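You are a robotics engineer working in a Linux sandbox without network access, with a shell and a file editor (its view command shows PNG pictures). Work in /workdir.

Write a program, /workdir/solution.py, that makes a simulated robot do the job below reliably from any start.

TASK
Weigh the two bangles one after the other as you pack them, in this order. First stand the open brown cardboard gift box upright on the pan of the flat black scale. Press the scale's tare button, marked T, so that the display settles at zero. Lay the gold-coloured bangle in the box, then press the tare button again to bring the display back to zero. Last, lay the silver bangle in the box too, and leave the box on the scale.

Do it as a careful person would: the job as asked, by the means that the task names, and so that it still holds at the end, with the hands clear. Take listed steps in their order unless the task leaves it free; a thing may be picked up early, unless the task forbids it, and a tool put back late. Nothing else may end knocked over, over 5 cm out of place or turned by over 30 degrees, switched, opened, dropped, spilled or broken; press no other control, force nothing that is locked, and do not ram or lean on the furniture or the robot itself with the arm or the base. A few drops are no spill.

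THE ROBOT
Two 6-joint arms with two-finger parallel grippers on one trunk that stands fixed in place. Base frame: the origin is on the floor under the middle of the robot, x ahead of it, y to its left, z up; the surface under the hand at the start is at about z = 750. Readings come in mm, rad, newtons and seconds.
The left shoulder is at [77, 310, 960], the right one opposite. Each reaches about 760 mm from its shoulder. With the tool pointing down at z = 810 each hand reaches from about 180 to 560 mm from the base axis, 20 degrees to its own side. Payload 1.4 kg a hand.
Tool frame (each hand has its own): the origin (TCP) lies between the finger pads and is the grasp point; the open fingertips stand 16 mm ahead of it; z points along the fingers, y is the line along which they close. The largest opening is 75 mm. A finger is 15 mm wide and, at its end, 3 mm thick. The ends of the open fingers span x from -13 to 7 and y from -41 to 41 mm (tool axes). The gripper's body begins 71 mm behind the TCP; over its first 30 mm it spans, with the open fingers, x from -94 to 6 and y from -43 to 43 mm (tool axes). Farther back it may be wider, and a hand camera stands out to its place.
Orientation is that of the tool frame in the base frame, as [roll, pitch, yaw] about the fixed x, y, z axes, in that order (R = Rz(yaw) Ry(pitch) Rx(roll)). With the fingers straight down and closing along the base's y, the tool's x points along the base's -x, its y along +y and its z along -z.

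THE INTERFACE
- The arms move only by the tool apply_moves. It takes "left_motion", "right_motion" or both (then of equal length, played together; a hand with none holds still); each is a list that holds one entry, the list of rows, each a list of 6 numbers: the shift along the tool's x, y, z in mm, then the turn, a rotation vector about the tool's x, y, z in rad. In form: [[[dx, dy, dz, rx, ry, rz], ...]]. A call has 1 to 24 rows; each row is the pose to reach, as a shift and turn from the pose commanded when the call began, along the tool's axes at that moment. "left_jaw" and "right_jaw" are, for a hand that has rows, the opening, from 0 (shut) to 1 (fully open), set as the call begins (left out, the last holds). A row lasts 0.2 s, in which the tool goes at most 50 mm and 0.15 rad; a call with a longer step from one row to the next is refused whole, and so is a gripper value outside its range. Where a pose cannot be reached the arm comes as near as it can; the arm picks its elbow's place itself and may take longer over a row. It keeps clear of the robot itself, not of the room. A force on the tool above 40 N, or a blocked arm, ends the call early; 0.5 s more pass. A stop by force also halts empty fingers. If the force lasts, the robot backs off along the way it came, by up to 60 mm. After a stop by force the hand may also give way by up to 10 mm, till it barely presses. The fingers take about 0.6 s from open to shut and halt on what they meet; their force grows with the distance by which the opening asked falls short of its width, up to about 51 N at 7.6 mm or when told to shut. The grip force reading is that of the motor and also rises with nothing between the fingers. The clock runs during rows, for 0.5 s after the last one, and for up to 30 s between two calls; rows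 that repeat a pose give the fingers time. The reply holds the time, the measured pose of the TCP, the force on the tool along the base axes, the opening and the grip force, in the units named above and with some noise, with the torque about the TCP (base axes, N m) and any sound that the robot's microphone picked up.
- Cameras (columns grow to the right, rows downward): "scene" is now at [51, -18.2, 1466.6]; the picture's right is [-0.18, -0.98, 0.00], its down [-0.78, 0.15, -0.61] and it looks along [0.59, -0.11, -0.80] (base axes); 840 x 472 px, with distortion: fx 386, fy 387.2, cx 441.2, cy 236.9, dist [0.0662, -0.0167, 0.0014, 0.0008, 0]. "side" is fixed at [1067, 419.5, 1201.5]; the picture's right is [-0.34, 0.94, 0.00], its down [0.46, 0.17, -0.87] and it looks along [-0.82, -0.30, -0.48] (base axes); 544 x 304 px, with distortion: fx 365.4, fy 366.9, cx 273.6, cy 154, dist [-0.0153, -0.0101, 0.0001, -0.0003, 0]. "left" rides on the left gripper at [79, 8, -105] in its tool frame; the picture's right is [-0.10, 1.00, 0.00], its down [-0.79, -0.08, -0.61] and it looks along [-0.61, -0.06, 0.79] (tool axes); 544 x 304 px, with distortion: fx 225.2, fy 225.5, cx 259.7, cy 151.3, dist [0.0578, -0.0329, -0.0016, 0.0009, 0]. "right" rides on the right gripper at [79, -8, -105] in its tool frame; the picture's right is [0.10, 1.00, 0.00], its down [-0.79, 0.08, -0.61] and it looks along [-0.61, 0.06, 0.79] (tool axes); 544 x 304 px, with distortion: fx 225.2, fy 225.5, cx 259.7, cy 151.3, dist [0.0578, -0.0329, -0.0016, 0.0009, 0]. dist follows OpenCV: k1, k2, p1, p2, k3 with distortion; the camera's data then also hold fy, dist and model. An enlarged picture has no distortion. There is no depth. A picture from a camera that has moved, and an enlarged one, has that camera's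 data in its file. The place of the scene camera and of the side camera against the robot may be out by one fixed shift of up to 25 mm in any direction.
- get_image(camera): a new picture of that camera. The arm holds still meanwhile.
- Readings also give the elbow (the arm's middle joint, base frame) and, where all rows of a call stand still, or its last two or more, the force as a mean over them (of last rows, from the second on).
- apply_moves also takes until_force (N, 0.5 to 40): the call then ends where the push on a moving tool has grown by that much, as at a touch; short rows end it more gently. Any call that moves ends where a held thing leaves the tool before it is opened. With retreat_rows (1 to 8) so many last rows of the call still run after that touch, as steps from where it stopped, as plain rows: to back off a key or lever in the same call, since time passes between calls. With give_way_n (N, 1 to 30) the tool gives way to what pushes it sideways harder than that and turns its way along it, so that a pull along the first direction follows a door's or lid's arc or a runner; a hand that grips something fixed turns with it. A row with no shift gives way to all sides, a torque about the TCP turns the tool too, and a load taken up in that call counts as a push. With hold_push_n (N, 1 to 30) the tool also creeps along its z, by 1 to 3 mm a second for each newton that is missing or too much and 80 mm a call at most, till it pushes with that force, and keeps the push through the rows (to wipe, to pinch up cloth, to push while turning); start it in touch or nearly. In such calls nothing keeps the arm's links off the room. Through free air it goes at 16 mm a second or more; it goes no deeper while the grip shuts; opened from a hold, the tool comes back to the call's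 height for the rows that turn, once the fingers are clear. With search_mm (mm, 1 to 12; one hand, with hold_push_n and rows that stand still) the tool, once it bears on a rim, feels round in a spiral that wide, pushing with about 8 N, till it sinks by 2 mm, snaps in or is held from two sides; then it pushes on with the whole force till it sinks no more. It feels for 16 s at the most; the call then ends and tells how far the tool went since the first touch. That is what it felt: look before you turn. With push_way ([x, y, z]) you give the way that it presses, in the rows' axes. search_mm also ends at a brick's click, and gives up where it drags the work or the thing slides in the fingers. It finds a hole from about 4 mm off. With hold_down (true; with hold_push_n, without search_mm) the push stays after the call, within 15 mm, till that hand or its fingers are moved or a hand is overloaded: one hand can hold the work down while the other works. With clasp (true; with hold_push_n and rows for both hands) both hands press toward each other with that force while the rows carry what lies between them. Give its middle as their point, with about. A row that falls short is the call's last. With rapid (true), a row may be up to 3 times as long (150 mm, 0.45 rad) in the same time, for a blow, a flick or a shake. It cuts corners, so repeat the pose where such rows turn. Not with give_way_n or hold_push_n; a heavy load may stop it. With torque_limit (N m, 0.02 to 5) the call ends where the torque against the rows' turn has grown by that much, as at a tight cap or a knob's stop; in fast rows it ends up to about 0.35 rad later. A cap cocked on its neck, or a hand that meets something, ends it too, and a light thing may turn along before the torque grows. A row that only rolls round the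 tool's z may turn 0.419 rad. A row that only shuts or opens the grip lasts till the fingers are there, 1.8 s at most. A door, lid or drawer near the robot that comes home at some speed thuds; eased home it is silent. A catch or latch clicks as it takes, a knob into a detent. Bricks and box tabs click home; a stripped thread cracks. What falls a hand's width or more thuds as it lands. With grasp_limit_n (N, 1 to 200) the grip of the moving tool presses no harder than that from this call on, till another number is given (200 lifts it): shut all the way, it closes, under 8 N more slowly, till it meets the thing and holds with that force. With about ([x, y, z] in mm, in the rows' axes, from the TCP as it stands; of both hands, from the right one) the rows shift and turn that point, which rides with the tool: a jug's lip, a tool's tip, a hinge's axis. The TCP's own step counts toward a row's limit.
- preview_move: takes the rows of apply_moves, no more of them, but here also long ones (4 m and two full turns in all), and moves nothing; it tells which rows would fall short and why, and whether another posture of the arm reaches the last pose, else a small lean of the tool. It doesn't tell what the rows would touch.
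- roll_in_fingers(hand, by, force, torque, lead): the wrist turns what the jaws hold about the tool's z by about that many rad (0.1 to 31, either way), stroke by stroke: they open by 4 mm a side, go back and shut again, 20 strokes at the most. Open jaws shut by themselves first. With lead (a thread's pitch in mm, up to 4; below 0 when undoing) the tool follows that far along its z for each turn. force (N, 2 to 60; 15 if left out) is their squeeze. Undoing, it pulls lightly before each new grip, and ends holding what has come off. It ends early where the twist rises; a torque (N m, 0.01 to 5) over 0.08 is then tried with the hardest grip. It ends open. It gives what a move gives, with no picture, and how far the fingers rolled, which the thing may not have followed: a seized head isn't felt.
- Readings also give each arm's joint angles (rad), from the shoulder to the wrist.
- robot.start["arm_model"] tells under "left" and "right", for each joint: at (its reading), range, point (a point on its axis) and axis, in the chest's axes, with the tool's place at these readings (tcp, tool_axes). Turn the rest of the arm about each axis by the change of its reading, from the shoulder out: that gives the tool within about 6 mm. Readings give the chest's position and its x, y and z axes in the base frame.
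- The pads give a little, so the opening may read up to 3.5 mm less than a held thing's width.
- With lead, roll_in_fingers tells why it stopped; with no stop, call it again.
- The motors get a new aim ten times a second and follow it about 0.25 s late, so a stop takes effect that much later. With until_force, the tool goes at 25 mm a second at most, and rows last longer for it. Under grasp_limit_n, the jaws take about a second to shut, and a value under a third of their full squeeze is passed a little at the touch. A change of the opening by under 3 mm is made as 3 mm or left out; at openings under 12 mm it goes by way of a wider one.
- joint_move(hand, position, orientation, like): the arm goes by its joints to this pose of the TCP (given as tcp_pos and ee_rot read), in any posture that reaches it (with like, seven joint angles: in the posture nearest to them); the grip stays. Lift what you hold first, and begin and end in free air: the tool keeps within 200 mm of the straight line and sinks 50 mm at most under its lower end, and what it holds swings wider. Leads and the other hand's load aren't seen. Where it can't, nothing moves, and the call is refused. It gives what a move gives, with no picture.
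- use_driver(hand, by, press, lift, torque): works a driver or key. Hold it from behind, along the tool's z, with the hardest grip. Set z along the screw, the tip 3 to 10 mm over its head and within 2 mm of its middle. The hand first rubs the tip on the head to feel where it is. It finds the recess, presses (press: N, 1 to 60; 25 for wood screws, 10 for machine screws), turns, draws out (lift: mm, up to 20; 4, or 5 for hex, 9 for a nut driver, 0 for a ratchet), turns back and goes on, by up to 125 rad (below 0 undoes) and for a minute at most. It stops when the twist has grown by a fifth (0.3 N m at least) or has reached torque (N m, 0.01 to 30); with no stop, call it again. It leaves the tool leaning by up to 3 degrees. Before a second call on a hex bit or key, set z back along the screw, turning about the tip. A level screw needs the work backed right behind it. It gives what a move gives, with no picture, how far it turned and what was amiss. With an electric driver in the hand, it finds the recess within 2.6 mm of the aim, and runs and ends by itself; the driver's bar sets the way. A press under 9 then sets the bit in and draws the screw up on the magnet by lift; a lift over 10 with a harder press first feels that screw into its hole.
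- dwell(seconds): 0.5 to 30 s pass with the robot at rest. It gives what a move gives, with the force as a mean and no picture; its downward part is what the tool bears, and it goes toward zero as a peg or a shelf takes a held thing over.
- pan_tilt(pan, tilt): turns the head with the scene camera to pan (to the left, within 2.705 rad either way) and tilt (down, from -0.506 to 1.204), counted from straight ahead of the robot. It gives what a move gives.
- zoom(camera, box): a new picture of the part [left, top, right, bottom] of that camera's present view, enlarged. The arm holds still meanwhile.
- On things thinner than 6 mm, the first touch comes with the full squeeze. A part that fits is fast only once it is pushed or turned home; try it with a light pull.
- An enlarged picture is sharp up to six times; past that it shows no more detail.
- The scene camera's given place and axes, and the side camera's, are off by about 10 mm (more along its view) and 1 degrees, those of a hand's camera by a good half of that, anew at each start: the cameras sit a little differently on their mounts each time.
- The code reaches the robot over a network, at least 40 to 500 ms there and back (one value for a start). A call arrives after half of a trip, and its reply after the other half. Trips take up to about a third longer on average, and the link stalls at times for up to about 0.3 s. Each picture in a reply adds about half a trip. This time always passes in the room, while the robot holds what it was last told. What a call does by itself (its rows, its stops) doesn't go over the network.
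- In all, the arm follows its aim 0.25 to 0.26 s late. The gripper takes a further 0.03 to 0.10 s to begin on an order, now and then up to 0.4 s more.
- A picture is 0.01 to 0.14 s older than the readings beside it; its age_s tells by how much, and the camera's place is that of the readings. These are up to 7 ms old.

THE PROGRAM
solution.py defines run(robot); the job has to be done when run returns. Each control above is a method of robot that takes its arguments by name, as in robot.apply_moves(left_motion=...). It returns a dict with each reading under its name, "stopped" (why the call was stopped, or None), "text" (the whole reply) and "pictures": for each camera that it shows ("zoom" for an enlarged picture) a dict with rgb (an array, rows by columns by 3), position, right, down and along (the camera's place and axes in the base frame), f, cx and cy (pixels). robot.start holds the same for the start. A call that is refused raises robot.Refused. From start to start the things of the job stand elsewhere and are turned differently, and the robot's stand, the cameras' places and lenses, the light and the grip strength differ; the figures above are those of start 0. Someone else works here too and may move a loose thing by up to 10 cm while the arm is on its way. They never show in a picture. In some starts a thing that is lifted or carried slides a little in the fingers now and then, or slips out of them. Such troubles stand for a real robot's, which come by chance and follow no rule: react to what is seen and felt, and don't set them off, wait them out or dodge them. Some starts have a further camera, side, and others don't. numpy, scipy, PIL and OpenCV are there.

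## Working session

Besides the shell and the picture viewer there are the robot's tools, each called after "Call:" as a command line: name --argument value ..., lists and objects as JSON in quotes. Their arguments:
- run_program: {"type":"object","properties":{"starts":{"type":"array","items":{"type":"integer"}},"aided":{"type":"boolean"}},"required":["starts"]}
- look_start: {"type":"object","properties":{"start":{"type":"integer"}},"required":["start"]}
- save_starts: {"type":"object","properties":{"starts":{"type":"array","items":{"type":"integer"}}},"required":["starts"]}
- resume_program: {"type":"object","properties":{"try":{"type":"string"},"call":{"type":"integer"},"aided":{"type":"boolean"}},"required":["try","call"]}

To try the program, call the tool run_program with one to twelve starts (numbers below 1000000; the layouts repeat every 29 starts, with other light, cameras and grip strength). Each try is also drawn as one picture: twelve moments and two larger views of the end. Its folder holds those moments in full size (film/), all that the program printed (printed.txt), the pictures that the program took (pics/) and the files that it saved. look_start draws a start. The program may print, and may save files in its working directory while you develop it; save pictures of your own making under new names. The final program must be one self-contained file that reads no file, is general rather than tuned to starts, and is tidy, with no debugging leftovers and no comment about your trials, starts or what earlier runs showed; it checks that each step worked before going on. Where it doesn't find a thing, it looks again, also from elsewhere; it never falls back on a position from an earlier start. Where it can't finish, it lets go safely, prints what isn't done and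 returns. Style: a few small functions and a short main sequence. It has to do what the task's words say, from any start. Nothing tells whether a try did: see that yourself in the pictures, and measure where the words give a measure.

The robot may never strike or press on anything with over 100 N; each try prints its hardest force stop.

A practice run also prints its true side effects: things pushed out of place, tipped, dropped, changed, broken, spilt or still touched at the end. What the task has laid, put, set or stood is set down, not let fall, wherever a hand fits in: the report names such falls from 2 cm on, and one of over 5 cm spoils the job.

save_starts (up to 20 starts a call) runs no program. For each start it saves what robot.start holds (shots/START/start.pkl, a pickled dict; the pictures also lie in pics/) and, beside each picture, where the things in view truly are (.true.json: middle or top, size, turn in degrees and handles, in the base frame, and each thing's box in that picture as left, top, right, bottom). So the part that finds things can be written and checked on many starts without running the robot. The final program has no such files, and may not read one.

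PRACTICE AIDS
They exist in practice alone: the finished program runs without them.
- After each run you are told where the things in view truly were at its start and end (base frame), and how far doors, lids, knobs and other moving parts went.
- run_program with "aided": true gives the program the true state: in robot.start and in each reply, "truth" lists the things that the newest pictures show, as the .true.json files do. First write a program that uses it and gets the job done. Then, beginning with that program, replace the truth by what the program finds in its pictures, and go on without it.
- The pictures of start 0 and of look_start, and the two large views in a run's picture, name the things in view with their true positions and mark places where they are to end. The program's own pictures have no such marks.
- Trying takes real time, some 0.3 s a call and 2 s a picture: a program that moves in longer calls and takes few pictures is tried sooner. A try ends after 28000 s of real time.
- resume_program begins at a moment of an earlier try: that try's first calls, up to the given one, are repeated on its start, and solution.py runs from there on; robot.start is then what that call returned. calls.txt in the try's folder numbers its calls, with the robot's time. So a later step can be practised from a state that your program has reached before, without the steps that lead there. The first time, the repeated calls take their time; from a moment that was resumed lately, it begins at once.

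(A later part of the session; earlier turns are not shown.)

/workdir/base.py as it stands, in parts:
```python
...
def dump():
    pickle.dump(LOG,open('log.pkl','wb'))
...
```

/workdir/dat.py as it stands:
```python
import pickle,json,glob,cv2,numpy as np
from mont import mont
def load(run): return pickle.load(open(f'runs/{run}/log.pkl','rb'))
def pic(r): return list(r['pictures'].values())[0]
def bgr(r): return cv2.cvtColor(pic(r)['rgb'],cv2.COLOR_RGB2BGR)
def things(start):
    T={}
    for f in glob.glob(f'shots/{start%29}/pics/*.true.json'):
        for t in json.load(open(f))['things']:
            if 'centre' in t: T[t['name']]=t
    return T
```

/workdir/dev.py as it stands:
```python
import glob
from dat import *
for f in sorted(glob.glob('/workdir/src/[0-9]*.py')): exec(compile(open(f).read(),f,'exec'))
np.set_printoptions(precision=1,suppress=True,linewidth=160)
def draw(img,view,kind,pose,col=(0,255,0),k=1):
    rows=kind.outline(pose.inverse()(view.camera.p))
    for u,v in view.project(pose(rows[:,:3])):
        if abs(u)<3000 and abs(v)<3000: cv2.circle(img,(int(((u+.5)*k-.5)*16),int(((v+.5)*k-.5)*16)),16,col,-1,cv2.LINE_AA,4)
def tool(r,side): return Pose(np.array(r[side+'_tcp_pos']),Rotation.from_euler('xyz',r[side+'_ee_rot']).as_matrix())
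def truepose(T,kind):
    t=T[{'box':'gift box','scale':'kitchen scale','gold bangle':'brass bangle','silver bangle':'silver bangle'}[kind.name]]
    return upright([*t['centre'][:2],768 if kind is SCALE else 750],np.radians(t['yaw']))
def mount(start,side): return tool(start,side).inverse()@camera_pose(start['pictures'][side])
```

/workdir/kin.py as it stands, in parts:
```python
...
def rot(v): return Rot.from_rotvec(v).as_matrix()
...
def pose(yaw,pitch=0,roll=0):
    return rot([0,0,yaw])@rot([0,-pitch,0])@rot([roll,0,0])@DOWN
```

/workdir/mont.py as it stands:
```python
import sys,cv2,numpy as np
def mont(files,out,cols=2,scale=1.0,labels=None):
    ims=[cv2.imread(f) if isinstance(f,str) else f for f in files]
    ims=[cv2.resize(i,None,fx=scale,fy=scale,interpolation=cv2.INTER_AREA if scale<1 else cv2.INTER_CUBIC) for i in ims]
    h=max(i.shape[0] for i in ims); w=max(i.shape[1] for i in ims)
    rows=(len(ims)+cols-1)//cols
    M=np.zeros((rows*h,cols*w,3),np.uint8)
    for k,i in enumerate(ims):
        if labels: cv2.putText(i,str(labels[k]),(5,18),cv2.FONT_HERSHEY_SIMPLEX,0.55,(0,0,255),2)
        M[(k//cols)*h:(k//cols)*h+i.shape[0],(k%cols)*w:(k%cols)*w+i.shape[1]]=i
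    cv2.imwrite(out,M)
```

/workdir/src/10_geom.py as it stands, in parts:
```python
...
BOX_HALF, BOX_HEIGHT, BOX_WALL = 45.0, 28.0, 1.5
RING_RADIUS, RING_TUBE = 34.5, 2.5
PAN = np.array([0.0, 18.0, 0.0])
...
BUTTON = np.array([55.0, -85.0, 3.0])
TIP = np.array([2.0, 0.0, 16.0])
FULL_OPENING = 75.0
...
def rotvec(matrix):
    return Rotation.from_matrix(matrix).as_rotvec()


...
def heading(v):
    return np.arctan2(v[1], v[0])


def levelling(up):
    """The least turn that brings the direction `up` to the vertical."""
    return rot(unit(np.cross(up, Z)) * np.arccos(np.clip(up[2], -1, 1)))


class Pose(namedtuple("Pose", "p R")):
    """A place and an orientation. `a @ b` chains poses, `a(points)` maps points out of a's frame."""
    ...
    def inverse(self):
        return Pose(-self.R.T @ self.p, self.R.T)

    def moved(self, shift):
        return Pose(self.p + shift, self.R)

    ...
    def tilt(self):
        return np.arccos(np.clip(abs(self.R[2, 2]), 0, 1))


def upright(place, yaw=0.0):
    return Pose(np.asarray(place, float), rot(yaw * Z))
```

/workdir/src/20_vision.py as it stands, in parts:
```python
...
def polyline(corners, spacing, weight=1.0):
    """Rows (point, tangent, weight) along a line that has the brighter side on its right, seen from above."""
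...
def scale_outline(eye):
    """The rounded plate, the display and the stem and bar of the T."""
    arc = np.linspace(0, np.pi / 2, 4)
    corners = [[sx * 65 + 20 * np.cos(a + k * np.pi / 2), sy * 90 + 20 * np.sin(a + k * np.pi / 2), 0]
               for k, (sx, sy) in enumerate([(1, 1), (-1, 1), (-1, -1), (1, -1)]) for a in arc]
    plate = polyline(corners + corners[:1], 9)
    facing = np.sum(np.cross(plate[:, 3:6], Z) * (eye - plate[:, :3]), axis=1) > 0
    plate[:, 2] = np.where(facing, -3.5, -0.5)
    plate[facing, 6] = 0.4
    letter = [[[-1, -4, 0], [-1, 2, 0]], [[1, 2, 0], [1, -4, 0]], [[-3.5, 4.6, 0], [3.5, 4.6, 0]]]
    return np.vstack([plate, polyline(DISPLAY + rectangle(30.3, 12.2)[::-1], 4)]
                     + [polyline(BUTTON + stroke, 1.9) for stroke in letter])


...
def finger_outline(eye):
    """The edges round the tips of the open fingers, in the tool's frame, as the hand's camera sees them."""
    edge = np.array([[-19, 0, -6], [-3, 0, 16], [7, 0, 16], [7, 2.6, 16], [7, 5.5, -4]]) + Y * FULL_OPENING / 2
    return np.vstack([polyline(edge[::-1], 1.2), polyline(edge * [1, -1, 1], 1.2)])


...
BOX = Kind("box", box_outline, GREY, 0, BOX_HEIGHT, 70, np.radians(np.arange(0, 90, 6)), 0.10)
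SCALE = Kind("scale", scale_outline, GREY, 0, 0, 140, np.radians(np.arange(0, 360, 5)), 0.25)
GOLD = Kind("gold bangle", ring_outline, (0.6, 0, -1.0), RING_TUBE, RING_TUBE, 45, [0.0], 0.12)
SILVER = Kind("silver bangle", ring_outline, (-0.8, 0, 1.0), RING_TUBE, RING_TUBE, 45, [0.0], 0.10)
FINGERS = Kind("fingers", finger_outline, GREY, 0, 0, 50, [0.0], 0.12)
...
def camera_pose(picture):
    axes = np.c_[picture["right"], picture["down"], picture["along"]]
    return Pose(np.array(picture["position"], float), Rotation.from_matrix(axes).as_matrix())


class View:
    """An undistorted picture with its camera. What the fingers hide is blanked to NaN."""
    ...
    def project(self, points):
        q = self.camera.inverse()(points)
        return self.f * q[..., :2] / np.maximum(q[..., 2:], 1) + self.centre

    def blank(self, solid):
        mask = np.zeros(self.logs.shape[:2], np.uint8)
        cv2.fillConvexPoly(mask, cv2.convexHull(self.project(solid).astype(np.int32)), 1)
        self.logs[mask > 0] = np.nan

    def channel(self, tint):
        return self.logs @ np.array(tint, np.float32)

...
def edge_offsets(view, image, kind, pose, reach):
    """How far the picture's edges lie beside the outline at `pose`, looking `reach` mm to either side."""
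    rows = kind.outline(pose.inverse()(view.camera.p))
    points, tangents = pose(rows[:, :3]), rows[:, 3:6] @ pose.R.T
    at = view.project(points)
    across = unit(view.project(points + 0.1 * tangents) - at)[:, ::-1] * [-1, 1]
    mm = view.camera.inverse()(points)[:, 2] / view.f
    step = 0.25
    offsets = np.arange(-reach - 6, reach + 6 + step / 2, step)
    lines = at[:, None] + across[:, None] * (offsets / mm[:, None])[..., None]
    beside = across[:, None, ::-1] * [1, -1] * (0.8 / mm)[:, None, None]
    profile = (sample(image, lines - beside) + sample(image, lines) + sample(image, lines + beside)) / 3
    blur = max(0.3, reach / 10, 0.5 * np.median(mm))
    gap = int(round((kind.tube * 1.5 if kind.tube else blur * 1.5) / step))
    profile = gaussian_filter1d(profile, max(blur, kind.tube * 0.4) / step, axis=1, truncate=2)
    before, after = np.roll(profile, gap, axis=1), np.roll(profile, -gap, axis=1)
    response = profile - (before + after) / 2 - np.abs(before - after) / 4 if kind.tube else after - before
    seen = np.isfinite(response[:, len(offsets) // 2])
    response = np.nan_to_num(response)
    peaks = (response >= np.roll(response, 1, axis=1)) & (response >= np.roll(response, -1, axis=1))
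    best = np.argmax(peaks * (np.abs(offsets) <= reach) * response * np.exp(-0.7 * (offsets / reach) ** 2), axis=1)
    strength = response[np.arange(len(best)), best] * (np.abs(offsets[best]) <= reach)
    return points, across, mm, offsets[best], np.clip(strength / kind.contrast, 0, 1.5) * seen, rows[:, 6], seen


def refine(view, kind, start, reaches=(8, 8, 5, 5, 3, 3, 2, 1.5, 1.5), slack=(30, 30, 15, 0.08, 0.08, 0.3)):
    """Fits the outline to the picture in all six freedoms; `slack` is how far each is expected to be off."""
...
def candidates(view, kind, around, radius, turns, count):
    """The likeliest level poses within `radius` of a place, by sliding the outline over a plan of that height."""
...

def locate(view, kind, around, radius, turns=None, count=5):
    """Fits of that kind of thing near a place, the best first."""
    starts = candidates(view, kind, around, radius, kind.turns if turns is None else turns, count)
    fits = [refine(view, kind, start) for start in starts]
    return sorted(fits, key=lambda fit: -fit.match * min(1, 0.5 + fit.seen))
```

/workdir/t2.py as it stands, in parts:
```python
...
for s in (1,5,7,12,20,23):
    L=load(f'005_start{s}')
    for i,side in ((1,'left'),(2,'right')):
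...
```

View /workdir/v/a.png

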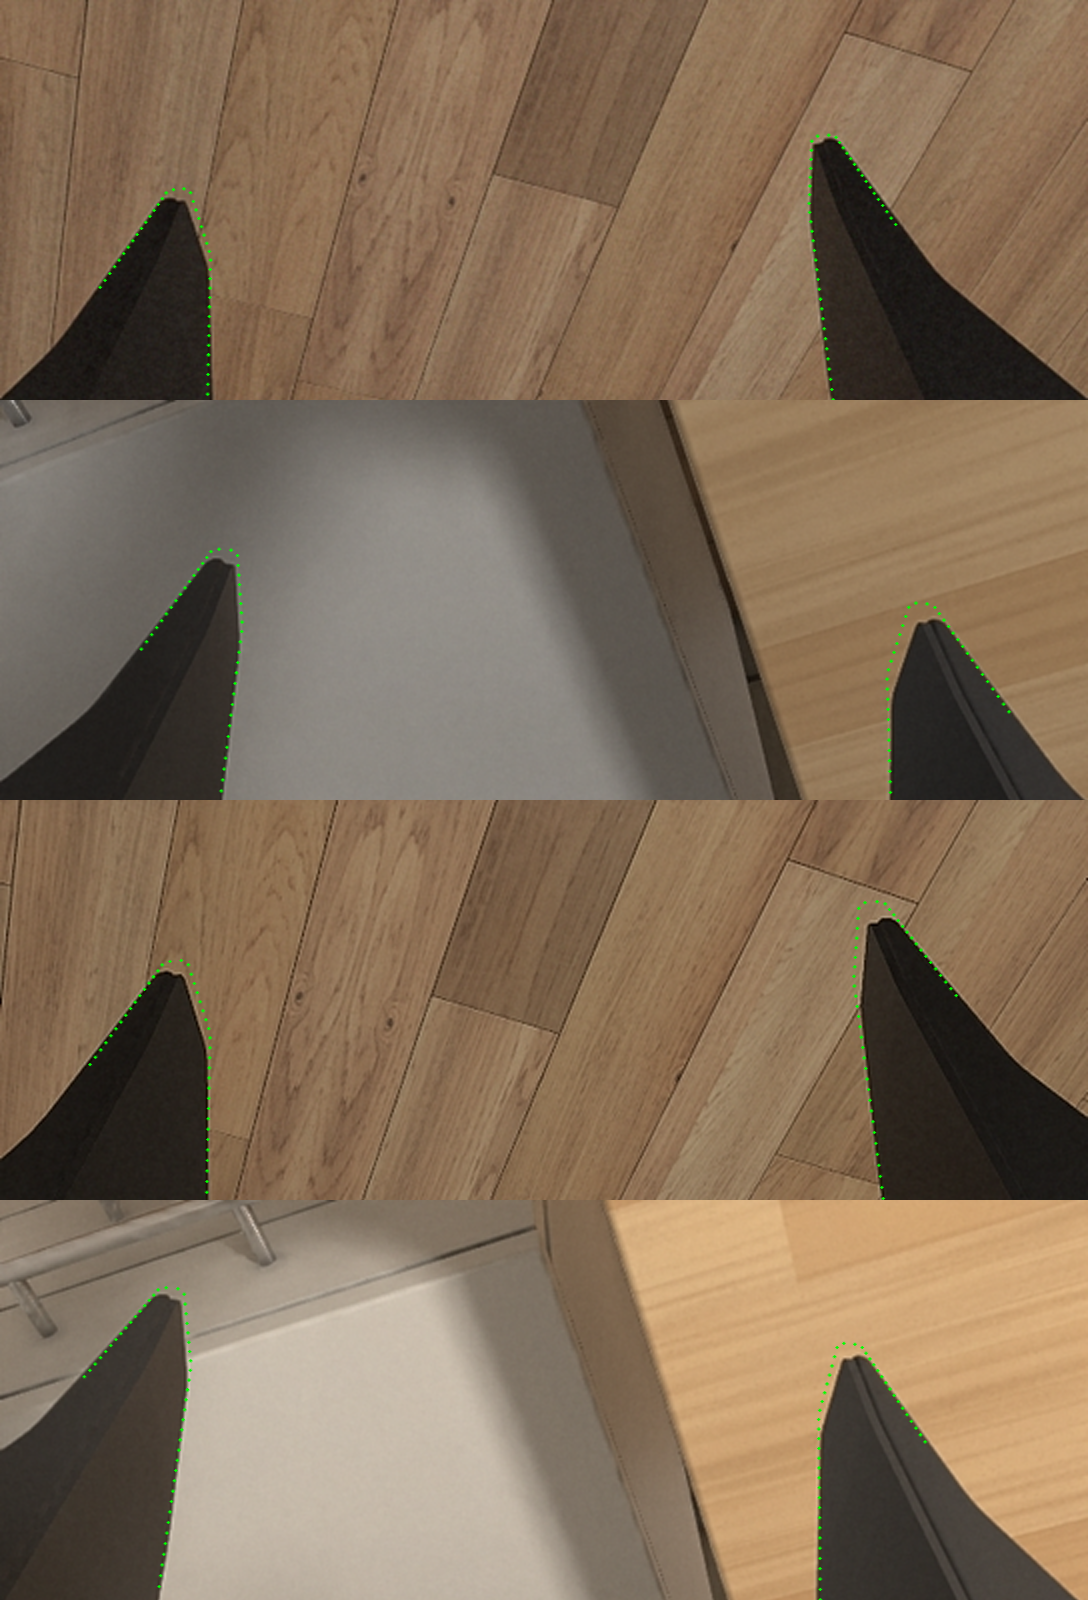

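```bash
cd /workdir; cat > t3.py <<'E'
from dev import *
from scipy.optimize import least_squares
def edge(th): return np.array([[th[0]-th[2],th[5],-6],[th[0],th[4],16],[7,th[4],16],[7,th[1],16],[7,th[1]+th[3],-4]])
def kindfor(th,w):
    e=edge(th)+Y*w/2
    return FINGERS._replace(outline=lambda eye:np.vstack([polyline(e[::-1],1.2),polyline(e*[1,-1,1],1.2)]))
th=np.array([-3,2.6,16,2.9,0,0.])
D=[];cams=[]
for s in (1,5,7,12,20,23):
    L=load(f'005_start{s}')
    for i,side in ((1,'left'),(2,'right')):
        m=mount(L[0][1],side); v=View(pic(L[i][1]),m)
        f=refine(v,FINGERS,upright([0,0,0]),slack=(4,4,6,.01,.01,.01),reaches=(10,10,8,5,5,3,3,2,1.5,1,1))
        cams.append(np.r_[f.pose.p,0,0,0]); D.append((len(cams)-1,v,75.))
        for t,r in L[3:]:
            if t.startswith(side):
                v=View(pic(r),m)
                for w in (75.,30.):
                    g=refine(v,kindfor(th,w),f.pose,slack=(1,1,1,.01,.01,.01),reaches=(2,1.5,1))
                    if g.match>.8: D.append((len(cams)-1,v,w))
print(len(D),sum(d[2]==30 for d in D))
cams=np.array(cams)
for it in range(4):
    O=[]
    for c,v,w in D:
        ps=Pose(cams[c,:3],rot(cams[c,3:]/100))
        pts,ac,mm,off,st,wt,seen=edge_offsets(v,v.channel(GREY),kindfor(th,w),ps,2 if it<2 else 1)
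        O.append((v.project(pts)+ac*(off/mm)[:,None])[st>1.4])
    def res(x):
        t=x[:6];C=x[6:].reshape(-1,6);out=[]
        for (c,v,w),o in zip(D,O):
            ps=Pose(C[c,:3],rot(C[c,3:]/100)); e=edge(t)+Y*w/2; ds=[]
            for E in (e,e*[1,-1,1]):
                q=v.project(ps(E)); a,b=q[:-1],q[1:]
                k=np.clip(((o[:,None]-a)*(b-a)).sum(-1)/((b-a)**2).sum(-1),0,1)
                ds.append(np.linalg.norm(o[:,None]-a-k[...,None]*(b-a),axis=-1).min(1))
            out.append(np.minimum(*ds)*140/v.f*3)
        return np.r_[np.concatenate(out),(C[:,:3]/5).ravel(),(C[:,3:]/.7).ravel()]
    s=least_squares(res,np.r_[th,cams.ravel()],loss='soft_l1',max_nfev=12)
    th=s.x[:6];cams=s.x[6:].reshape(-1,6); print(th.round(2).tolist(),np.median(s.fun)/3)
print(cams,cams.mean(0),cams.std(0))
E
time python3 t3.py
```

```text
57 15
[-4.62, 2.71, 18.84, 3.59, 0.36, 0.35] 0.09397018311186907
[-4.59, 2.89, 19.36, 3.56, 0.26, 0.53] 0.04829105796953346
[-4.7, 2.85, 19.24, 3.57, 0.27, 0.55] 0.015637093465440163
[-4.72, 2.86, 19.22, 3.55, 0.27, 0.54] 0.006618560327433708
[[-2.8 -4.6  5.1  0.4  0.3  0.1]
 [-0.7  3.8 -6.6 -0.2 -0.9  0.2]
 [ 5.4 -2.1 -3.8 -0.2 -0.1  1.1]
 [ 2.6 -3.   1.4  0.5 -0.2  0.6]
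 [-4.2  3.1 18.2  0.5  0.1 -0.9]
 [-8.4  7.3  6.1 -0.1 -0.2 -0.1]
 [ 0.5 -0.3  1.   0.1 -0.3  0.7]
 [ 6.7  2.6 -5.1 -1.   0.3 -0.6]
 [-2.5 -5.9 -1.8 -0.1  0.1  0.3]
 [-0.4 -3.8  6.7  0.1  0.2  0.2]
 [-5.5  1.6  4.2 -0.1 -0.  -0.2]
 [ 1.8  1.6  2.6 -0.4 -0.  -0.7]] [-0.6  0.   2.3 -0.  -0.1  0.1] [4.2 3.8 6.4 0.4 0.3 0.6]
real	0m23.966s
user	0m27.645s
sys	0m0.260s
```

```bash
cd /workdir; python3 - <<'E'
s=open('src/20_vision.py').read()
s=s.replace("""edge = np.array([[-19, 0, -6], [-3, 0, 16], [7, 0, 16], [7, 2.6, 16], [7, 5.5, -4]]) + Y * FULL_OPENING / 2
""","""edge = np.array([[-24, 0.5, -6], [-4.7, 0.3, 16], [7, 0.3, 16], [7, 2.9, 16], [7, 6.4, -4]])
    edge += Y * FULL_OPENING / 2
""")
s=s.replace("""

# tint:""","""

def finger_solids(opening):
    \"\"\"Convex pieces that enclose the fingers and the gripper's body with a little to spare, in the tool's frame.\"\"\"
    cuts = [[[x, y, z] for x in (back, 8) for y in (-1, thick)]
            for z, back, thick in ((17, -6, 4), (-18, -37, 11), (-70, -95, 23))]
    pieces = [np.array(a + b) + Y * opening / 2 for a, b in zip(cuts, cuts[1:])]
    body = np.array([[x, y, z] for x in (-95, 8) for y in (-45, 45) for z in (-68, -90)])
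    return pieces + [piece * [1, -1, 1] for piece in pieces] + [body]


# tint:""")
open('src/20_vision.py','w').write(s)
s=open('src/10_geom.py').read().replace("TIP = np.array([2.0, 0.0, 16.0])","TIP = np.array([1.0, 0.0, 16.0])"); open('src/10_geom.py','w').write(s)
E
cat > t4.py <<'E'
from dev import *
import time
KN={'gift box':BOX,'pan':SCALE,'kitchen scale tare button':SCALE,'brass bangle':GOLD,'silver bangle':SILVER}
ims=[];lab=[];OUT=[]
rng=np.random.default_rng(0)
for s in (1,5,7,12,20,23):
    L=load(f'005_start{s}'); T=things(s); M={};F={}
    for i,side in ((1,'left'),(2,'right')):
        m=mount(L[0][1],side); v=View(pic(L[i][1]),m)
        f=refine(v,FINGERS,upright([0,0,0]),slack=(4,4,6,.01,.01,.01),reaches=(10,10,8,5,5,3,3,2,1.5,1,1))
        M[side]=m;F[side]=f.pose.inverse()@m
    for i,(t,r) in enumerate(L):
        side=t.split()[0]
        if side not in M: continue
        kind=KN[t[len(side)+1:]]
        tl=camera_pose(pic(r))@M[side].inverse()
        v=View(pic(r),tl@F[side])
        w=75 if refine(v,FINGERS,tl,reaches=(1,),slack=(.3,.3,.3,.001,.001,.001)).match>.45 else 30
        for so in finger_solids(w): v.blank(tl(so))
        tp=truepose(T,kind); t0=time.time()
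        yaw=heading(tp.R[:,0])
        fits=locate(v,kind,tp.p+np.r_[rng.uniform(-25,25,2),0],60 if kind is SCALE else 110,turns=yaw+np.radians([-8,-4,0,4,8]) if kind is SCALE else None,count=4)
        f=fits[0]
        dy=heading(f.pose.R[:,0])-yaw; dy=(dy+np.pi/4)%(np.pi/2)-np.pi/4 if not kind.tube else 0
        R=f.pose.R@(rot(Z*(yaw+dy-heading(f.pose.R[:,0]))))
        tcp_err=tp(Pose(f.pose.p,R).inverse()(tl.p))-tl.p
        other=max([g.match for g in fits if np.linalg.norm(g.pose.p-f.pose.p)>8]+[0])
        print(f'{s}/{i}',side[0],kind.name[:4],f'm{f.match:.2f} s{f.seen:.2f} o{other:.2f}',(f.pose.p-tp.p).round(),'tilt',np.degrees(rotvec(levelling(f.pose.R[:,2])))[:2],f'yaw{np.degrees(-dy):.1f}','tcp',tcp_err.round())
        OUT.append((s,side,kind.name,tl,Pose(f.pose.p,R),tp,f.match))
        im=bgr(r); im[np.isnan(v.logs[...,0])]//=2; im[np.isnan(v.logs[...,0]),0]+=70; draw(im,v,kind,f.pose); ims.append(im); lab.append(f'{s}/{i} {f.match:.2f}')
pickle.dump([(a,b,c,tuple(d),tuple(e),tuple(f),g) for a,b,c,d,e,f,g in OUT],open('fits.pkl','wb'))
pickle.dump((ims,lab),open('ims.pkl','wb'))
E
time python3 t4.py
```

```text
1/9 l box m0.96 s1.00 o0.46 [ 1. -3. -2.] tilt [ 1.3 -0.4] yaw0.3 tcp [-1.  0.  1.]
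1/10 l box m0.96 s1.00 o0.53 [-2.  0. -1.] tilt [ 0.9 -0.5] yaw0.1 tcp [ 1. -3.  0.]
1/11 l box m0.94 s1.00 o0.47 [-1. -7. -2.] tilt [ 1.6 -0.4] yaw0.2 tcp [-0.  1. -0.]
1/12 l scal m0.96 s0.43 o0.40 [-4. -2. -1.] tilt [ 2.5 -1.6] yaw0.8 tcp [ 1. -3.  0.]
1/13 l scal m0.79 s0.81 o0.27 [-3. -1.  1.] tilt [ 0.3 -0.2] yaw0.0 tcp [ 3.  0. -1.]
1/14 l scal m0.88 s0.78 o0.34 [-3. -2. -1.] tilt [ 1.5 -1.4] yaw-0.1 tcp [ 1.  0. -0.]
1/15 l scal m0.89 s0.90 o0.49 [-7. -1. -3.] tilt [ 0.9 -1.3] yaw-0.1 tcp [ 4. -1.  1.]
1/16 r gold m0.84 s0.92 o0.11 [-1. 18. -3.] tilt [-2.3  1.2] yaw0.0 tcp [  3. -13.   4.]
1/17 r gold m0.92 s1.00 o0.22 [ -8.  10. -10.] tilt [-0.6  0.3] yaw0.0 tcp [ 8. -9.  9.]
1/18 r silv m1.00 s1.00 o0.10 [ 3. 10. -6.] tilt [-1.6  1.6] yaw0.0 tcp [ 0. -7.  7.]
1/19 r silv m1.00 s1.00 o0.14 [ 1.  8. -5.] tilt [-2.   0.6] yaw0.0 tcp [ 0. -4.  6.]
1/20 r scal m0.69 s0.63 o0.38 [ 1. 22.  7.] tilt [-1.2  2. ] yaw-3.2 tcp [  2. -16.  -4.]
1/21 r scal m0.69 s0.58 o0.32 [-0. 14.  7.] tilt [-0.8  1.5] yaw-2.5 tcp [ 2. -9. -5.]
1/22 r scal m0.84 s0.56 o0.34 [-1. 19. -0.] tilt [-2.5 -1.3] yaw-3.0 tcp [ -0. -10.  -2.]
1/23 r scal m0.82 s0.70 o0.62 [-1. 10.  4.] tilt [-1.  -0.2] yaw-2.1 tcp [ 0. -7. -4.]
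1/24 r scal m0.85 s0.69 o0.55 [ 3. 11.  6.] tilt [-1.5  0.6] yaw-2.3 tcp [-5. -9. -4.]
5/9 l box m0.96 s1.00 o0.60 [ 4. -7.  5.] tilt [1.1 2.5] yaw1.0 tcp [ 0.  4. -3.]
5/10 l box m0.94 s0.81 o0.69 [ 3. -7.  5.] tilt [0.9 2.6] yaw0.8 tcp [ 1.  5. -3.]
5/11 l box m0.86 s1.00 o0.53 [ 8. -7.  3.] tilt [-1.1  1.9] yaw0.1 tcp [-4.  9. -1.]
5/12 l scal m0.90 s0.92 o0.28 [  3. -12.   8.] tilt [1.3 2.5] yaw0.9 tcp [ 2.  8. -5.]
5/13 l scal m0.90 s0.45 o0.09 [  4. -14.  10.] tilt [1.9 1.3] yaw0.9 tcp [-1.  8. -8.]
5/14 l scal m0.94 s0.51 o0.29 [ -3. -15.   7.] tilt [2.1 2.2] yaw0.7 tcp [ 5. 11. -2.]
5/15 l scal m0.93 s0.55 o0.37 [ -1. -17.   1.] tilt [2.7 0.7] yaw1.2 tcp [ 1. 10.  3.]
5/16 r gold m0.75 s1.00 o0.17 [  4.   1. -12.] tilt [0.4 1.7] yaw0.0 tcp [-2. -2. 12.]
5/17 r gold m0.83 s1.00 o0.19 [  3.   2. -13.] tilt [-1.2  1.9] yaw0.0 tcp [ 1.  1. 13.]
5/18 r silv m1.00 s0.97 o0.20 [ 4.  4. -8.] tilt [1.1 0.9] yaw0.0 tcp [-2. -6.  8.]
5/19 r silv m1.00 s1.00 o0.19 [ 2.  5. -6.] tilt [-0.1  0.9] yaw0.0 tcp [-1. -5.  6.]
5/20 r scal m0.65 s0.86 o0.28 [-4.  2. 11.] tilt [1.2 0.5] yaw0.4 tcp [  4.  -4. -10.]
5/21 r scal m0.74 s0.65 o0.45 [ 2. 10.  2.] tilt [-2.   1.3] yaw-0.1 tcp [-0. -7.  0.]
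5/22 r scal m0.72 s0.90 o0.36 [2. 5. 5.] tilt [0.3 1.4] yaw0.5 tcp [ 1. -7. -1.]
5/23 r scal m0.74 s0.77 o0.30 [2. 4. 3.] tilt [0.4 1.1] yaw0.5 tcp [-0. -5. -3.]
5/24 r scal m0.63 s0.38 o0.11 [-3.  4.  7.] tilt [-1.2  0.4] yaw0.7 tcp [ 4. -2. -7.]
7/9 l box m0.81 s0.93 o0.66 [  8. -11.   1.] tilt [0.4 3.2] yaw1.7 tcp [-4.  8.  4.]
7/10 l box m0.94 s1.00 o0.45 [ 2. -7.  5.] tilt [0.2 1.8] yaw2.0 tcp [-0.  4. -3.]
7/11 l box m0.96 s1.00 o0.52 [ 4. -2.  6.] tilt [0.1 1.6] yaw1.9 tcp [-3. -0. -4.]
7/12 l scal m0.77 s0.89 o0.18 [-0. -8.  3.] tilt [0.7 2.3] yaw1.6 tcp [ 4.  7. -3.]
7/13 l scal m0.92 s0.59 o0.24 [ -2. -10.   0.] tilt [1.6 1.7] yaw1.8 tcp [5. 7. 1.]
7/14 l scal m0.86 s0.50 o0.40 [ -6. -11.   2.] tilt [0.9 1.3] yaw1.6 tcp [7. 7. 0.]
7/15 l scal m0.83 s0.76 o0.21 [ -3. -12.   5.] tilt [2.3 0.5] yaw1.8 tcp [ 2.  5. -2.]
7/16 r gold m0.80 s1.00 o0.79 [ -9. -15.  -4.] tilt [ 2.2 -0.2] yaw0.0 tcp [9. 8. 5.]
7/17 r gold m0.83 s1.00 o0.00 [-13. -15. -13.] tilt [-1.4 -2.3] yaw0.0 tcp [ 3. 21. 14.]
7/18 r silv m1.00 s1.00 o0.07 [  1.  -7. -13.] tilt [ 1.1 -2.1] yaw0.0 tcp [-5.  5. 13.]
7/19 r silv m1.00 s1.00 o0.00 [ 1. -8. -8.] tilt [ 2.2 -2.4] yaw0.0 tcp [-5.  4.  8.]
7/20 r scal m0.85 s0.76 o0.11 [ -4. -11.  -6.] tilt [ 1.7 -3.1] yaw2.8 tcp [-2.  4.  2.]
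7/21 r scal m0.71 s0.75 o0.28 [ -4. -12. -10.] tilt [ 0.7 -0.5] yaw3.7 tcp [ 2.  5. 10.]
7/22 r scal m0.70 s0.70 o0.31 [ -3. -12.   2.] tilt [ 4.2 -0.9] yaw2.5 tcp [ 1.  2. -0.]
7/23 r scal m0.84 s0.57 o0.34 [-4. -7. -1.] tilt [ 1.7 -2.4] yaw3.7 tcp [0. 5. 1.]
7/24 r scal m0.62 s0.77 o0.35 [ -5. -10.   0.] tilt [ 0.9 -2.5] yaw2.0 tcp [ 1.  9. -0.]
12/9 l box m0.88 s1.00 o0.70 [ 0.  2. -9.] tilt [ 0.1 -2.2] yaw-1.2 tcp [-2.  0.  5.]
12/10 l box m0.95 s1.00 o0.57 [-2. -1. -5.] tilt [-0.  -1.6] yaw-1.4 tcp [-1.  4.  2.]
12/11 l box m0.95 s1.00 o0.47 [-3.  1. -4.] tilt [-0.4 -1.3] yaw-1.3 tcp [1. 2. 2.]
12/12 l scal m0.95 s0.35 o0.41 [ 1. -6. -2.] tilt [-1.7 -0.2] yaw-1.5 tcp [-1.  8.  2.]
12/13 l scal m0.83 s0.75 o0.38 [1. 1. 0.] tilt [ 0.1 -1. ] yaw-1.9 tcp [-3. -1. -1.]
12/14 l scal m0.90 s0.93 o0.39 [-0.  6.  0.] tilt [-0.6 -0.1] yaw-1.7 tcp [ 0. -2. -1.]
12/15 l scal m0.85 s0.84 o0.25 [-1.  7. -1.] tilt [-1.1 -0.4] yaw-1.6 tcp [ 1. -3. -0.]
12/16 r gold m0.88 s1.00 o0.26 [-8.  8. -9.] tilt [-0.1 -2.3] yaw0.0 tcp [ 0. -8. 10.]
12/17 r gold m0.77 s1.00 o0.08 [-7.  6. -7.] tilt [ 1.  -0.5] yaw0.0 tcp [ 5. -9.  6.]
12/18 r silv m1.00 s1.00 o0.00 [ -0.   1. -10.] tilt [-0.5 -2.6] yaw0.0 tcp [-5. -0.  9.]
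12/19 r silv m1.00 s1.00 o0.14 [-1.  0. -9.] tilt [-1.9 -2. ] yaw0.0 tcp [-2.  3.  8.]
12/20 r scal m0.77 s0.73 o0.42 [-3. -3. -6.] tilt [ 0.1 -3. ] yaw-0.7 tcp [-0.  4.  1.]
12/21 r scal m0.76 s0.60 o0.39 [-2.  0. -7.] tilt [ 0.2 -1. ] yaw-0.6 tcp [1. 0. 6.]
12/22 r scal m0.82 s0.71 o0.31 [-1. -3. -9.] tilt [ 0.5 -2.2] yaw-0.8 tcp [-3.  4.  5.]
12/23 r scal m0.87 s0.71 o0.61 [-5. -4. -1.] tilt [ 0.1 -3.2] yaw-0.5 tcp [-1.  4.  1.]
12/24 r scal m0.82 s0.68 o0.28 [-2. -3. -1.] tilt [-0.5 -3.5] yaw-1.6 tcp [-4.  3.  2.]
20/9 l box m0.97 s0.89 o0.63 [-2. 23.  5.] tilt [-3.5  2.5] yaw-0.5 tcp [  6. -17.  -3.]
20/10 l box m0.56 s1.00 o0.26 [-5. 14. -5.] tilt [ 4.1 -0.9] yaw-4.0 tcp [  3. -21.   4.]
20/11 l box m0.74 s0.83 o0.61 [ 5. 22.  8.] tilt [ 0.1 -0.5] yaw-2.9 tcp [ -6. -23.  -8.]
20/12 l scal m0.94 s0.33 o0.26 [ 4.  2. -6.] tilt [-0.9  3.1] yaw-0.7 tcp [ 2. -1.  4.]
20/13 l scal m0.78 s0.63 o0.48 [ 3.  5. -1.] tilt [0.3 4.1] yaw-0.2 tcp [ 2. -5. -0.]
20/14 l gold m1.00 s0.62 o0.77 [100. -19. -34.] tilt [1.8 3.2] yaw0.0 tcp [-91.  15.  37.]
20/15 l silv m1.00 s1.00 o0.03 [ -4. -18.  -9.] tilt [2.  2.5] yaw0.0 tcp [ 9. 14.  8.]
20/16 r gold m0.97 s0.57 o0.83 [106.  22. -33.] tilt [3.1 1.6] yaw0.0 tcp [-102.  -30.   31.]
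20/17 r gold m0.82 s1.00 o0.02 [-3. -0. -8.] tilt [1.6 0.5] yaw0.0 tcp [ 4. -3.  7.]
20/18 r silv m1.00 s0.92 o0.25 [ 5.  2. -6.] tilt [0.2 0.4] yaw0.0 tcp [-4. -2.  6.]
20/19 r silv m1.00 s1.00 o0.05 [-3.  1. -7.] tilt [-0.2  0.9] yaw0.0 tcp [ 5. -1.  6.]
23/9 l box m0.93 s1.00 o0.47 [-3.  1. -5.] tilt [ 1.3 -1.6] yaw-2.0 tcp [-0. -0.  2.]
23/10 l box m0.94 s1.00 o0.43 [-3. -1. -5.] tilt [ 1.6 -1.3] yaw-2.0 tcp [0. 1. 3.]
23/11 l box m0.93 s1.00 o0.30 [-4.  4. -5.] tilt [ 1.4 -2.1] yaw-2.3 tcp [ 1. -2.  2.]
23/12 l scal m0.87 s0.68 o0.33 [-1.  1. -6.] tilt [ 0.6 -1.2] yaw-2.8 tcp [1. 0. 5.]
23/13 l scal m0.88 s0.57 o0.07 [-2.  2. -5.] tilt [ 1.1 -2.2] yaw-2.4 tcp [-2. -2.  4.]
23/14 l scal m1.00 s0.59 o0.70 [-3.  8. -5.] tilt [-0.3 -0.2] yaw-3.0 tcp [ 3. -2.  5.]
23/15 l scal m0.95 s0.62 o0.37 [-3.  8. -4.] tilt [-0.8 -0.2] yaw-3.1 tcp [ 5. -2.  3.]
23/16 r gold m0.83 s1.00 o0.00 [ 7. 14. -7.] tilt [-2.8  2.7] yaw0.0 tcp [-2. -9.  9.]
23/17 r gold m0.89 s0.98 o0.14 [ 1. 12. -6.] tilt [-1.2  1.1] yaw0.0 tcp [ 2. -9.  7.]
23/18 r silv m1.00 s1.00 o0.00 [  5.   2. -10.] tilt [0.5 1.4] yaw0.0 tcp [-2. -3. 10.]
23/19 r silv m1.00 s0.93 o0.14 [ 4.  6. -5.] tilt [-0.6  1.3] yaw0.0 tcp [-1. -5.  6.]
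23/20 r scal m0.79 s0.59 o0.32 [-0.  7.  7.] tilt [-0.8 -0. ] yaw0.8 tcp [ 0. -7. -7.]
23/21 r scal m0.81 s0.58 o0.39 [-2.  8.  8.] tilt [-0.7  0.1] yaw0.9 tcp [ 2. -9. -8.]
23/22 r scal m0.91 s0.83 o0.33 [1. 6. 7.] tilt [-1.1  1.2] yaw2.1 tcp [ 1. -9. -4.]
23/23 r scal m0.83 s0.76 o0.54 [1. 9. 8.] tilt [-1.9  0.9] yaw2.3 tcp [ 2. -8. -6.]
23/24 r scal m0.90 s0.65 o0.37 [ 1. 12.  8.] tilt [-1.8  1.3] yaw2.0 tcp [  2. -11.  -6.]
real	0m11.202s
user	0m11.203s
sys	0m0.204s
```

```bash
cd /workdir; python3 -c "
from dat import *
ims,lab=pickle.load(open('ims.pkl','rb'))
sel=['20/10','20/11','7/9','20/14','5/24','7/24','7/16','5/16','1/20']
I=[[l.split()[0] for l in lab].index(s) for s in sel]
mont([ims[i] for i in I],'v/a.png',3,1,[lab[i] for i in I])
"
cat > t5.py <<'E'
from dev import *
KN={'z gift box':BOX,'z pan':SCALE,'z brass bangle':GOLD,'z silver bangle':SILVER}
for s in (1,5,7,12,20,23):
    L=load(f'005_start{s}'); T=things(s); out=[]
    for t,r in L:
        if t in KN:
            k=KN[t]; v=View(pic(r)); tp=truepose(T,k)
            f=locate(v,k,tp.p,60,turns=heading(tp.R[:,0])+np.radians([-4,0,4]) if k is SCALE else None,count=2)[0]
            f=refine(v,k,f.pose,reaches=(2,1.5,1,1),slack=(300,300,300,.08,.08,.3))
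            d=np.linalg.norm(f.pose.p-v.camera.p)/np.linalg.norm(tp.p-v.camera.p)
            out.append(f'{k.name[:4]} {f.match:.2f} {d:.3f} {np.degrees(f.pose.tilt()):.1f}')
    print(s,out)
E
python3 t5.py
```

```text
1 ['box 0.95 0.986 0.5', 'gold 1.00 1.016 0.4', 'silv 1.00 1.020 0.4', 'scal 0.94 0.981 1.1']
5 ['box 0.98 0.994 0.4', 'gold 1.00 1.037 0.2', 'silv 1.00 1.038 0.2', 'scal 0.91 0.995 1.1']
7 ['box 0.93 0.993 0.4', 'gold 0.95 1.037 1.2', 'silv 1.00 1.040 1.0', 'scal 0.94 0.995 0.4']
12 ['box 0.99 1.005 0.8', 'gold 1.00 1.058 1.6', 'silv 1.00 1.056 0.8', 'scal 0.95 1.013 0.4']
20 ['box 0.92 0.980 0.6', 'gold 1.00 1.009 2.3', 'silv 1.00 1.013 1.0', 'scal 0.90 0.973 0.6']
23 ['box 0.96 1.002 0.2', 'gold 0.97 1.033 0.6', 'silv 1.00 1.035 0.2', 'scal 0.97 0.997 0.6']
```

View /workdir/v/a.png

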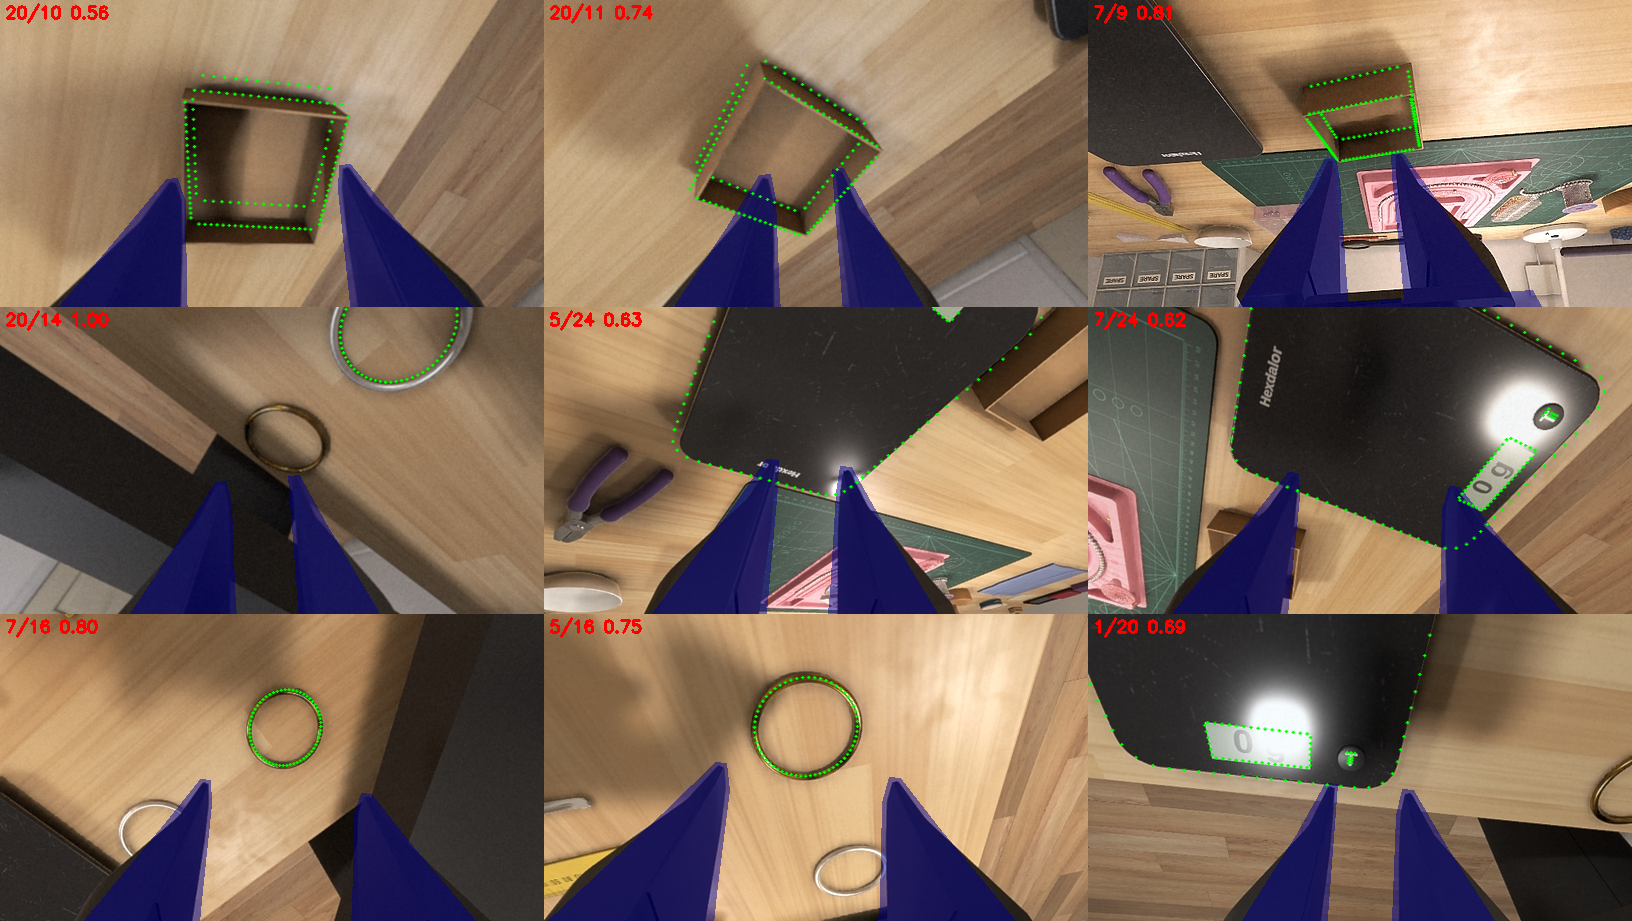

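```bash
cd /workdir; python3 - <<'E'
s=open('src/10_geom.py').read().replace("RING_RADIUS, RING_TUBE = 34.5, 2.5","RING_RADIUS, RING_TUBE = 33.1, 2.5"); open('src/10_geom.py','w').write(s)
s=open('src/20_vision.py').read()
s=s.replace("plate[facing, 6] = 0.4","plate[facing, 6] = 0.1").replace("polyline(BUTTON + stroke, 1.9)","polyline(BUTTON + stroke, 1.9, 2.0)")
s=s.replace("((17, -6, 4), (-18, -37, 11), (-70, -95, 23))","((17, -6, 4), (-18, -37, 11), (-70, -95, 31))")
a=s.index("    blur = max(0.3"); b=s.index("    seen = np.isfinite")
s=s[:a]+'''    blur = max(0.3, reach / 10, 0.5 * np.median(mm), 0.4 * kind.tube)
    gap = int(round(1.5 * (kind.tube or blur) / step))
    if kind.tube:
        ground = np.median(np.nan_to_num(profile, nan=np.nanmedian(image[::8, ::8])), axis=1, keepdims=True)
        profile = 3 * kind.contrast * np.tanh(np.maximum(profile - ground, -kind.contrast) / (3 * kind.contrast))
    profile = gaussian_filter1d(profile, blur / step, axis=1, truncate=2)
    before, after = np.roll(profile, gap, axis=1), np.roll(profile, -gap, axis=1)
    response = profile - np.maximum(before, after) if kind.tube else after - before
'''+s[b:]
a=s.index("def locate(")
s=s[:a]+'''def merit(fit):
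    return fit.match * min(1, 0.4 + fit.seen)


def locate(view, kind, around, radius, turns=None, count=5):
    """The best fit of that kind of thing near a place, at about that place's height."""
    def rank(fit):
        return merit(fit) - max(0, abs(fit.pose.p[2] - around[2]) - 25) / 50 - max(0, fit.pose.tilt() - 0.3)

    starts = candidates(view, kind, around, radius, kind.turns if turns is None else turns, count)
    best = max((refine(view, kind, start) for start in starts), key=rank)
    for _ in range(2):
        if best.match < 0.93:
            start = upright(best.pose.p, heading(best.pose.R[:, 0]))
            nearby = [refine(view, kind, start.moved(rot(k * np.pi / 4 * Z) @ start.R[:, 0] * 11)) for k in range(8)]
            best = max([best, refine(view, kind, best.pose)] + nearby, key=rank)
    return best._replace(match=best.match + rank(best) - merit(best))


'''
open('src/20_vision.py','w').write(s)
s=open('t4.py').read()
s=s.replace("fits=locate(","f=locate(").replace("        f=fits[0]\n","").replace("other=max([g.match for g in fits if np.linalg.norm(g.pose.p-f.pose.p)>8]+[0])","other=0")
s=s.replace("        print(f'{s}/{i}'","        if kind.tube or f.match<.8: print(f'{s}/{i}'").replace(" o{other:.2f}","").replace(",f'yaw{np.degrees(-dy):.1f}','tcp',tcp_err.round()","")
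open('t4.py','w').write(s)
E
time python3 t4.py
cat > t6.py <<'E'
from dev import *
import time
for s in (1,5,7,12,20,23):
    L=dict(load(f'005_start{s}')); T=things(s); v=View(pic(L['scene'])); out=[]
    for k in (SCALE,BOX,GOLD,SILVER):
        tp=truepose(T,k); t0=time.time()
        c=candidates(v,k,np.array([500,150,tp.p[2]]),500,k.turns,6)
        out.append(k.name[:4]+' '+' '.join(f"{'*' if np.linalg.norm((p.p-tp.p)[:2])<45 else ''}{refine(v,k,p).match:.2f}" for p in c)+f' t{time.time()-t0:.1f}')
    print(s,' | '.join(out))
E
python3 t6.py
```

```text
1/16 r gold m0.94 s0.92 [ 1. 13.  3.] tilt [-3.3  1.2]
1/17 r gold m0.90 s1.00 [-8. 11. -0.] tilt [0.  0.3]
1/18 r silv m1.00 s1.00 [-1.  9.  3.] tilt [-1.3  1.7]
1/19 r silv m1.00 s1.00 [-2.  9.  3.] tilt [-1.5  0.8]
1/20 r scal m0.80 s0.66 [ 1. 22.  6.] tilt [-1.5  1.5]
5/16 r gold m0.81 s1.00 [ 2. -2. -4.] tilt [0.3 1.2]
5/17 r gold m0.92 s1.00 [ 1. -0. -5.] tilt [-0.1  2. ]
5/18 r silv m1.00 s0.97 [1. 2. 1.] tilt [1.2 1.4]
5/19 r silv m1.00 s1.00 [3. 4. 3.] tilt [-0.4 -0.2]
5/20 r scal m0.72 s0.87 [-4.  2. 11.] tilt [1.3 0.4]
5/23 r scal m0.72 s0.73 [2. 3. 4.] tilt [0.2 1.1]
7/12 l scal m0.78 s0.91 [ 0. -8.  3.] tilt [0.7 2.2]
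7/16 r gold m0.76 s1.00 [ -6. -15.   3.] tilt [ 1.9 -2.5]
7/17 r gold m0.75 s1.00 [-12. -17.   1.] tilt [ 0.1 -1.8]
7/18 r silv m1.00 s1.00 [-2. -4. -4.] tilt [ 1.9 -1.8]
7/19 r silv m1.00 s1.00 [-3. -8.  2.] tilt [ 2.4 -2.5]
7/21 r scal m0.75 s0.78 [ -4. -12. -10.] tilt [ 0.7 -0.6]
7/24 r scal m0.77 s0.80 [-3. -9. -1.] tilt [ 1.5 -4.1]
12/16 r gold m1.00 s1.00 [-7.  5. -3.] tilt [-2.4 -2.6]
12/17 r gold m1.00 s1.00 [-6.  3. -3.] tilt [-1.7 -1.2]
12/18 r silv m1.00 s1.00 [-5.  1. -2.] tilt [-0.7 -2.4]
12/19 r silv m1.00 s1.00 [-4.  3. -0.] tilt [-1.7 -2.2]
12/20 r scal m0.72 s0.75 [ -2.  -2. -11.] tilt [-1.1 -1.6]
12/21 r scal m0.78 s0.62 [-2.  0. -8.] tilt [-0.2 -0.8]
20/11 l box m0.76 s0.83 [ 5. 22.  8.] tilt [ 0.1 -0.4]
20/14 l gold m0.85 s0.93 [ -1. -19.  -5.] tilt [2.5 2.2]
20/15 l silv m1.00 s1.00 [ -1. -15.  -0.] tilt [2.  2.3]
20/16 r gold m0.78 s0.93 [ 4. -2.  0.] tilt [1.5 1.3]
20/17 r gold m0.85 s1.00 [ 4. -4. -1.] tilt [1.2 1. ]
20/18 r silv m1.00 s0.92 [0. 1. 3.] tilt [0.4 0.1]
20/19 r silv m1.00 s1.00 [ 1. -1.  2.] tilt [-0.5  0.8]
23/16 r gold m0.90 s1.00 [ 3. 12. -2.] tilt [-3.3  2.9]
23/17 r gold m0.94 s0.98 [2. 8. 2.] tilt [-2.   0.5]
23/18 r silv m1.00 s1.00 [ 1.  2. -0.] tilt [-0.2  1.1]
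23/19 r silv m1.00 s0.93 [4. 4. 5.] tilt [-0.3  1.4]
23/20 r scal m0.79 s0.64 [-3. 10.  3.] tilt [-1.1  3.4]
1 scal *0.92 0.39 *0.33 *0.35 *0.47 *0.35 t0.9 | box *0.78 0.43 0.35 0.48 0.31 0.39 t0.5 | gold *0.97 0.00 0.00 0.00 0.00 0.00 t0.2 | silv *0.99 0.00 0.00 0.00 0.00 0.00 t0.2
5 scal *0.72 *0.19 *0.34 *0.33 *0.33 *0.47 t0.9 | box *0.78 *0.39 0.26 0.27 0.17 0.28 t0.4 | gold *0.96 0.00 0.00 0.00 0.00 0.00 t0.2 | silv *0.88 0.00 0.00 0.00 0.00 0.00 t0.2
7 scal *0.70 *0.35 *0.34 0.23 0.47 *0.30 t0.8 | box *0.90 *0.51 *0.09 0.15 0.33 0.17 t0.4 | gold *0.92 0.00 0.00 0.00 0.00 0.00 t0.2 | silv *0.97 0.00 0.00 0.00 0.00 0.00 t0.2
12 scal *0.72 *0.37 0.41 0.31 0.41 *0.32 t0.8 | box *0.71 *0.83 0.47 0.28 0.58 0.53 t0.4 | gold *1.00 0.54 0.15 0.16 0.13 0.14 t0.2 | silv *1.00 0.00 0.00 0.00 0.00 0.00 t0.2
20 scal *0.95 0.42 *0.36 *0.44 0.27 0.53 t0.9 | box 0.38 *0.96 *0.79 *0.79 0.40 *0.70 t0.4 | gold *0.92 0.00 0.00 0.00 0.00 0.00 t0.2 | silv *0.97 0.00 0.00 0.00 0.00 0.00 t0.2
23 scal *0.86 0.44 *0.18 *0.34 *0.32 0.46 t0.8 | box *0.73 0.36 *0.56 0.32 0.12 0.38 t0.4 | gold *0.91 0.00 0.00 0.00 0.00 0.00 t0.2 | silv *0.98 0.00 0.00 0.00 0.00 0.00 t0.2
real	0m32.551s
user	0m32.325s
sys	0m0.312s
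```

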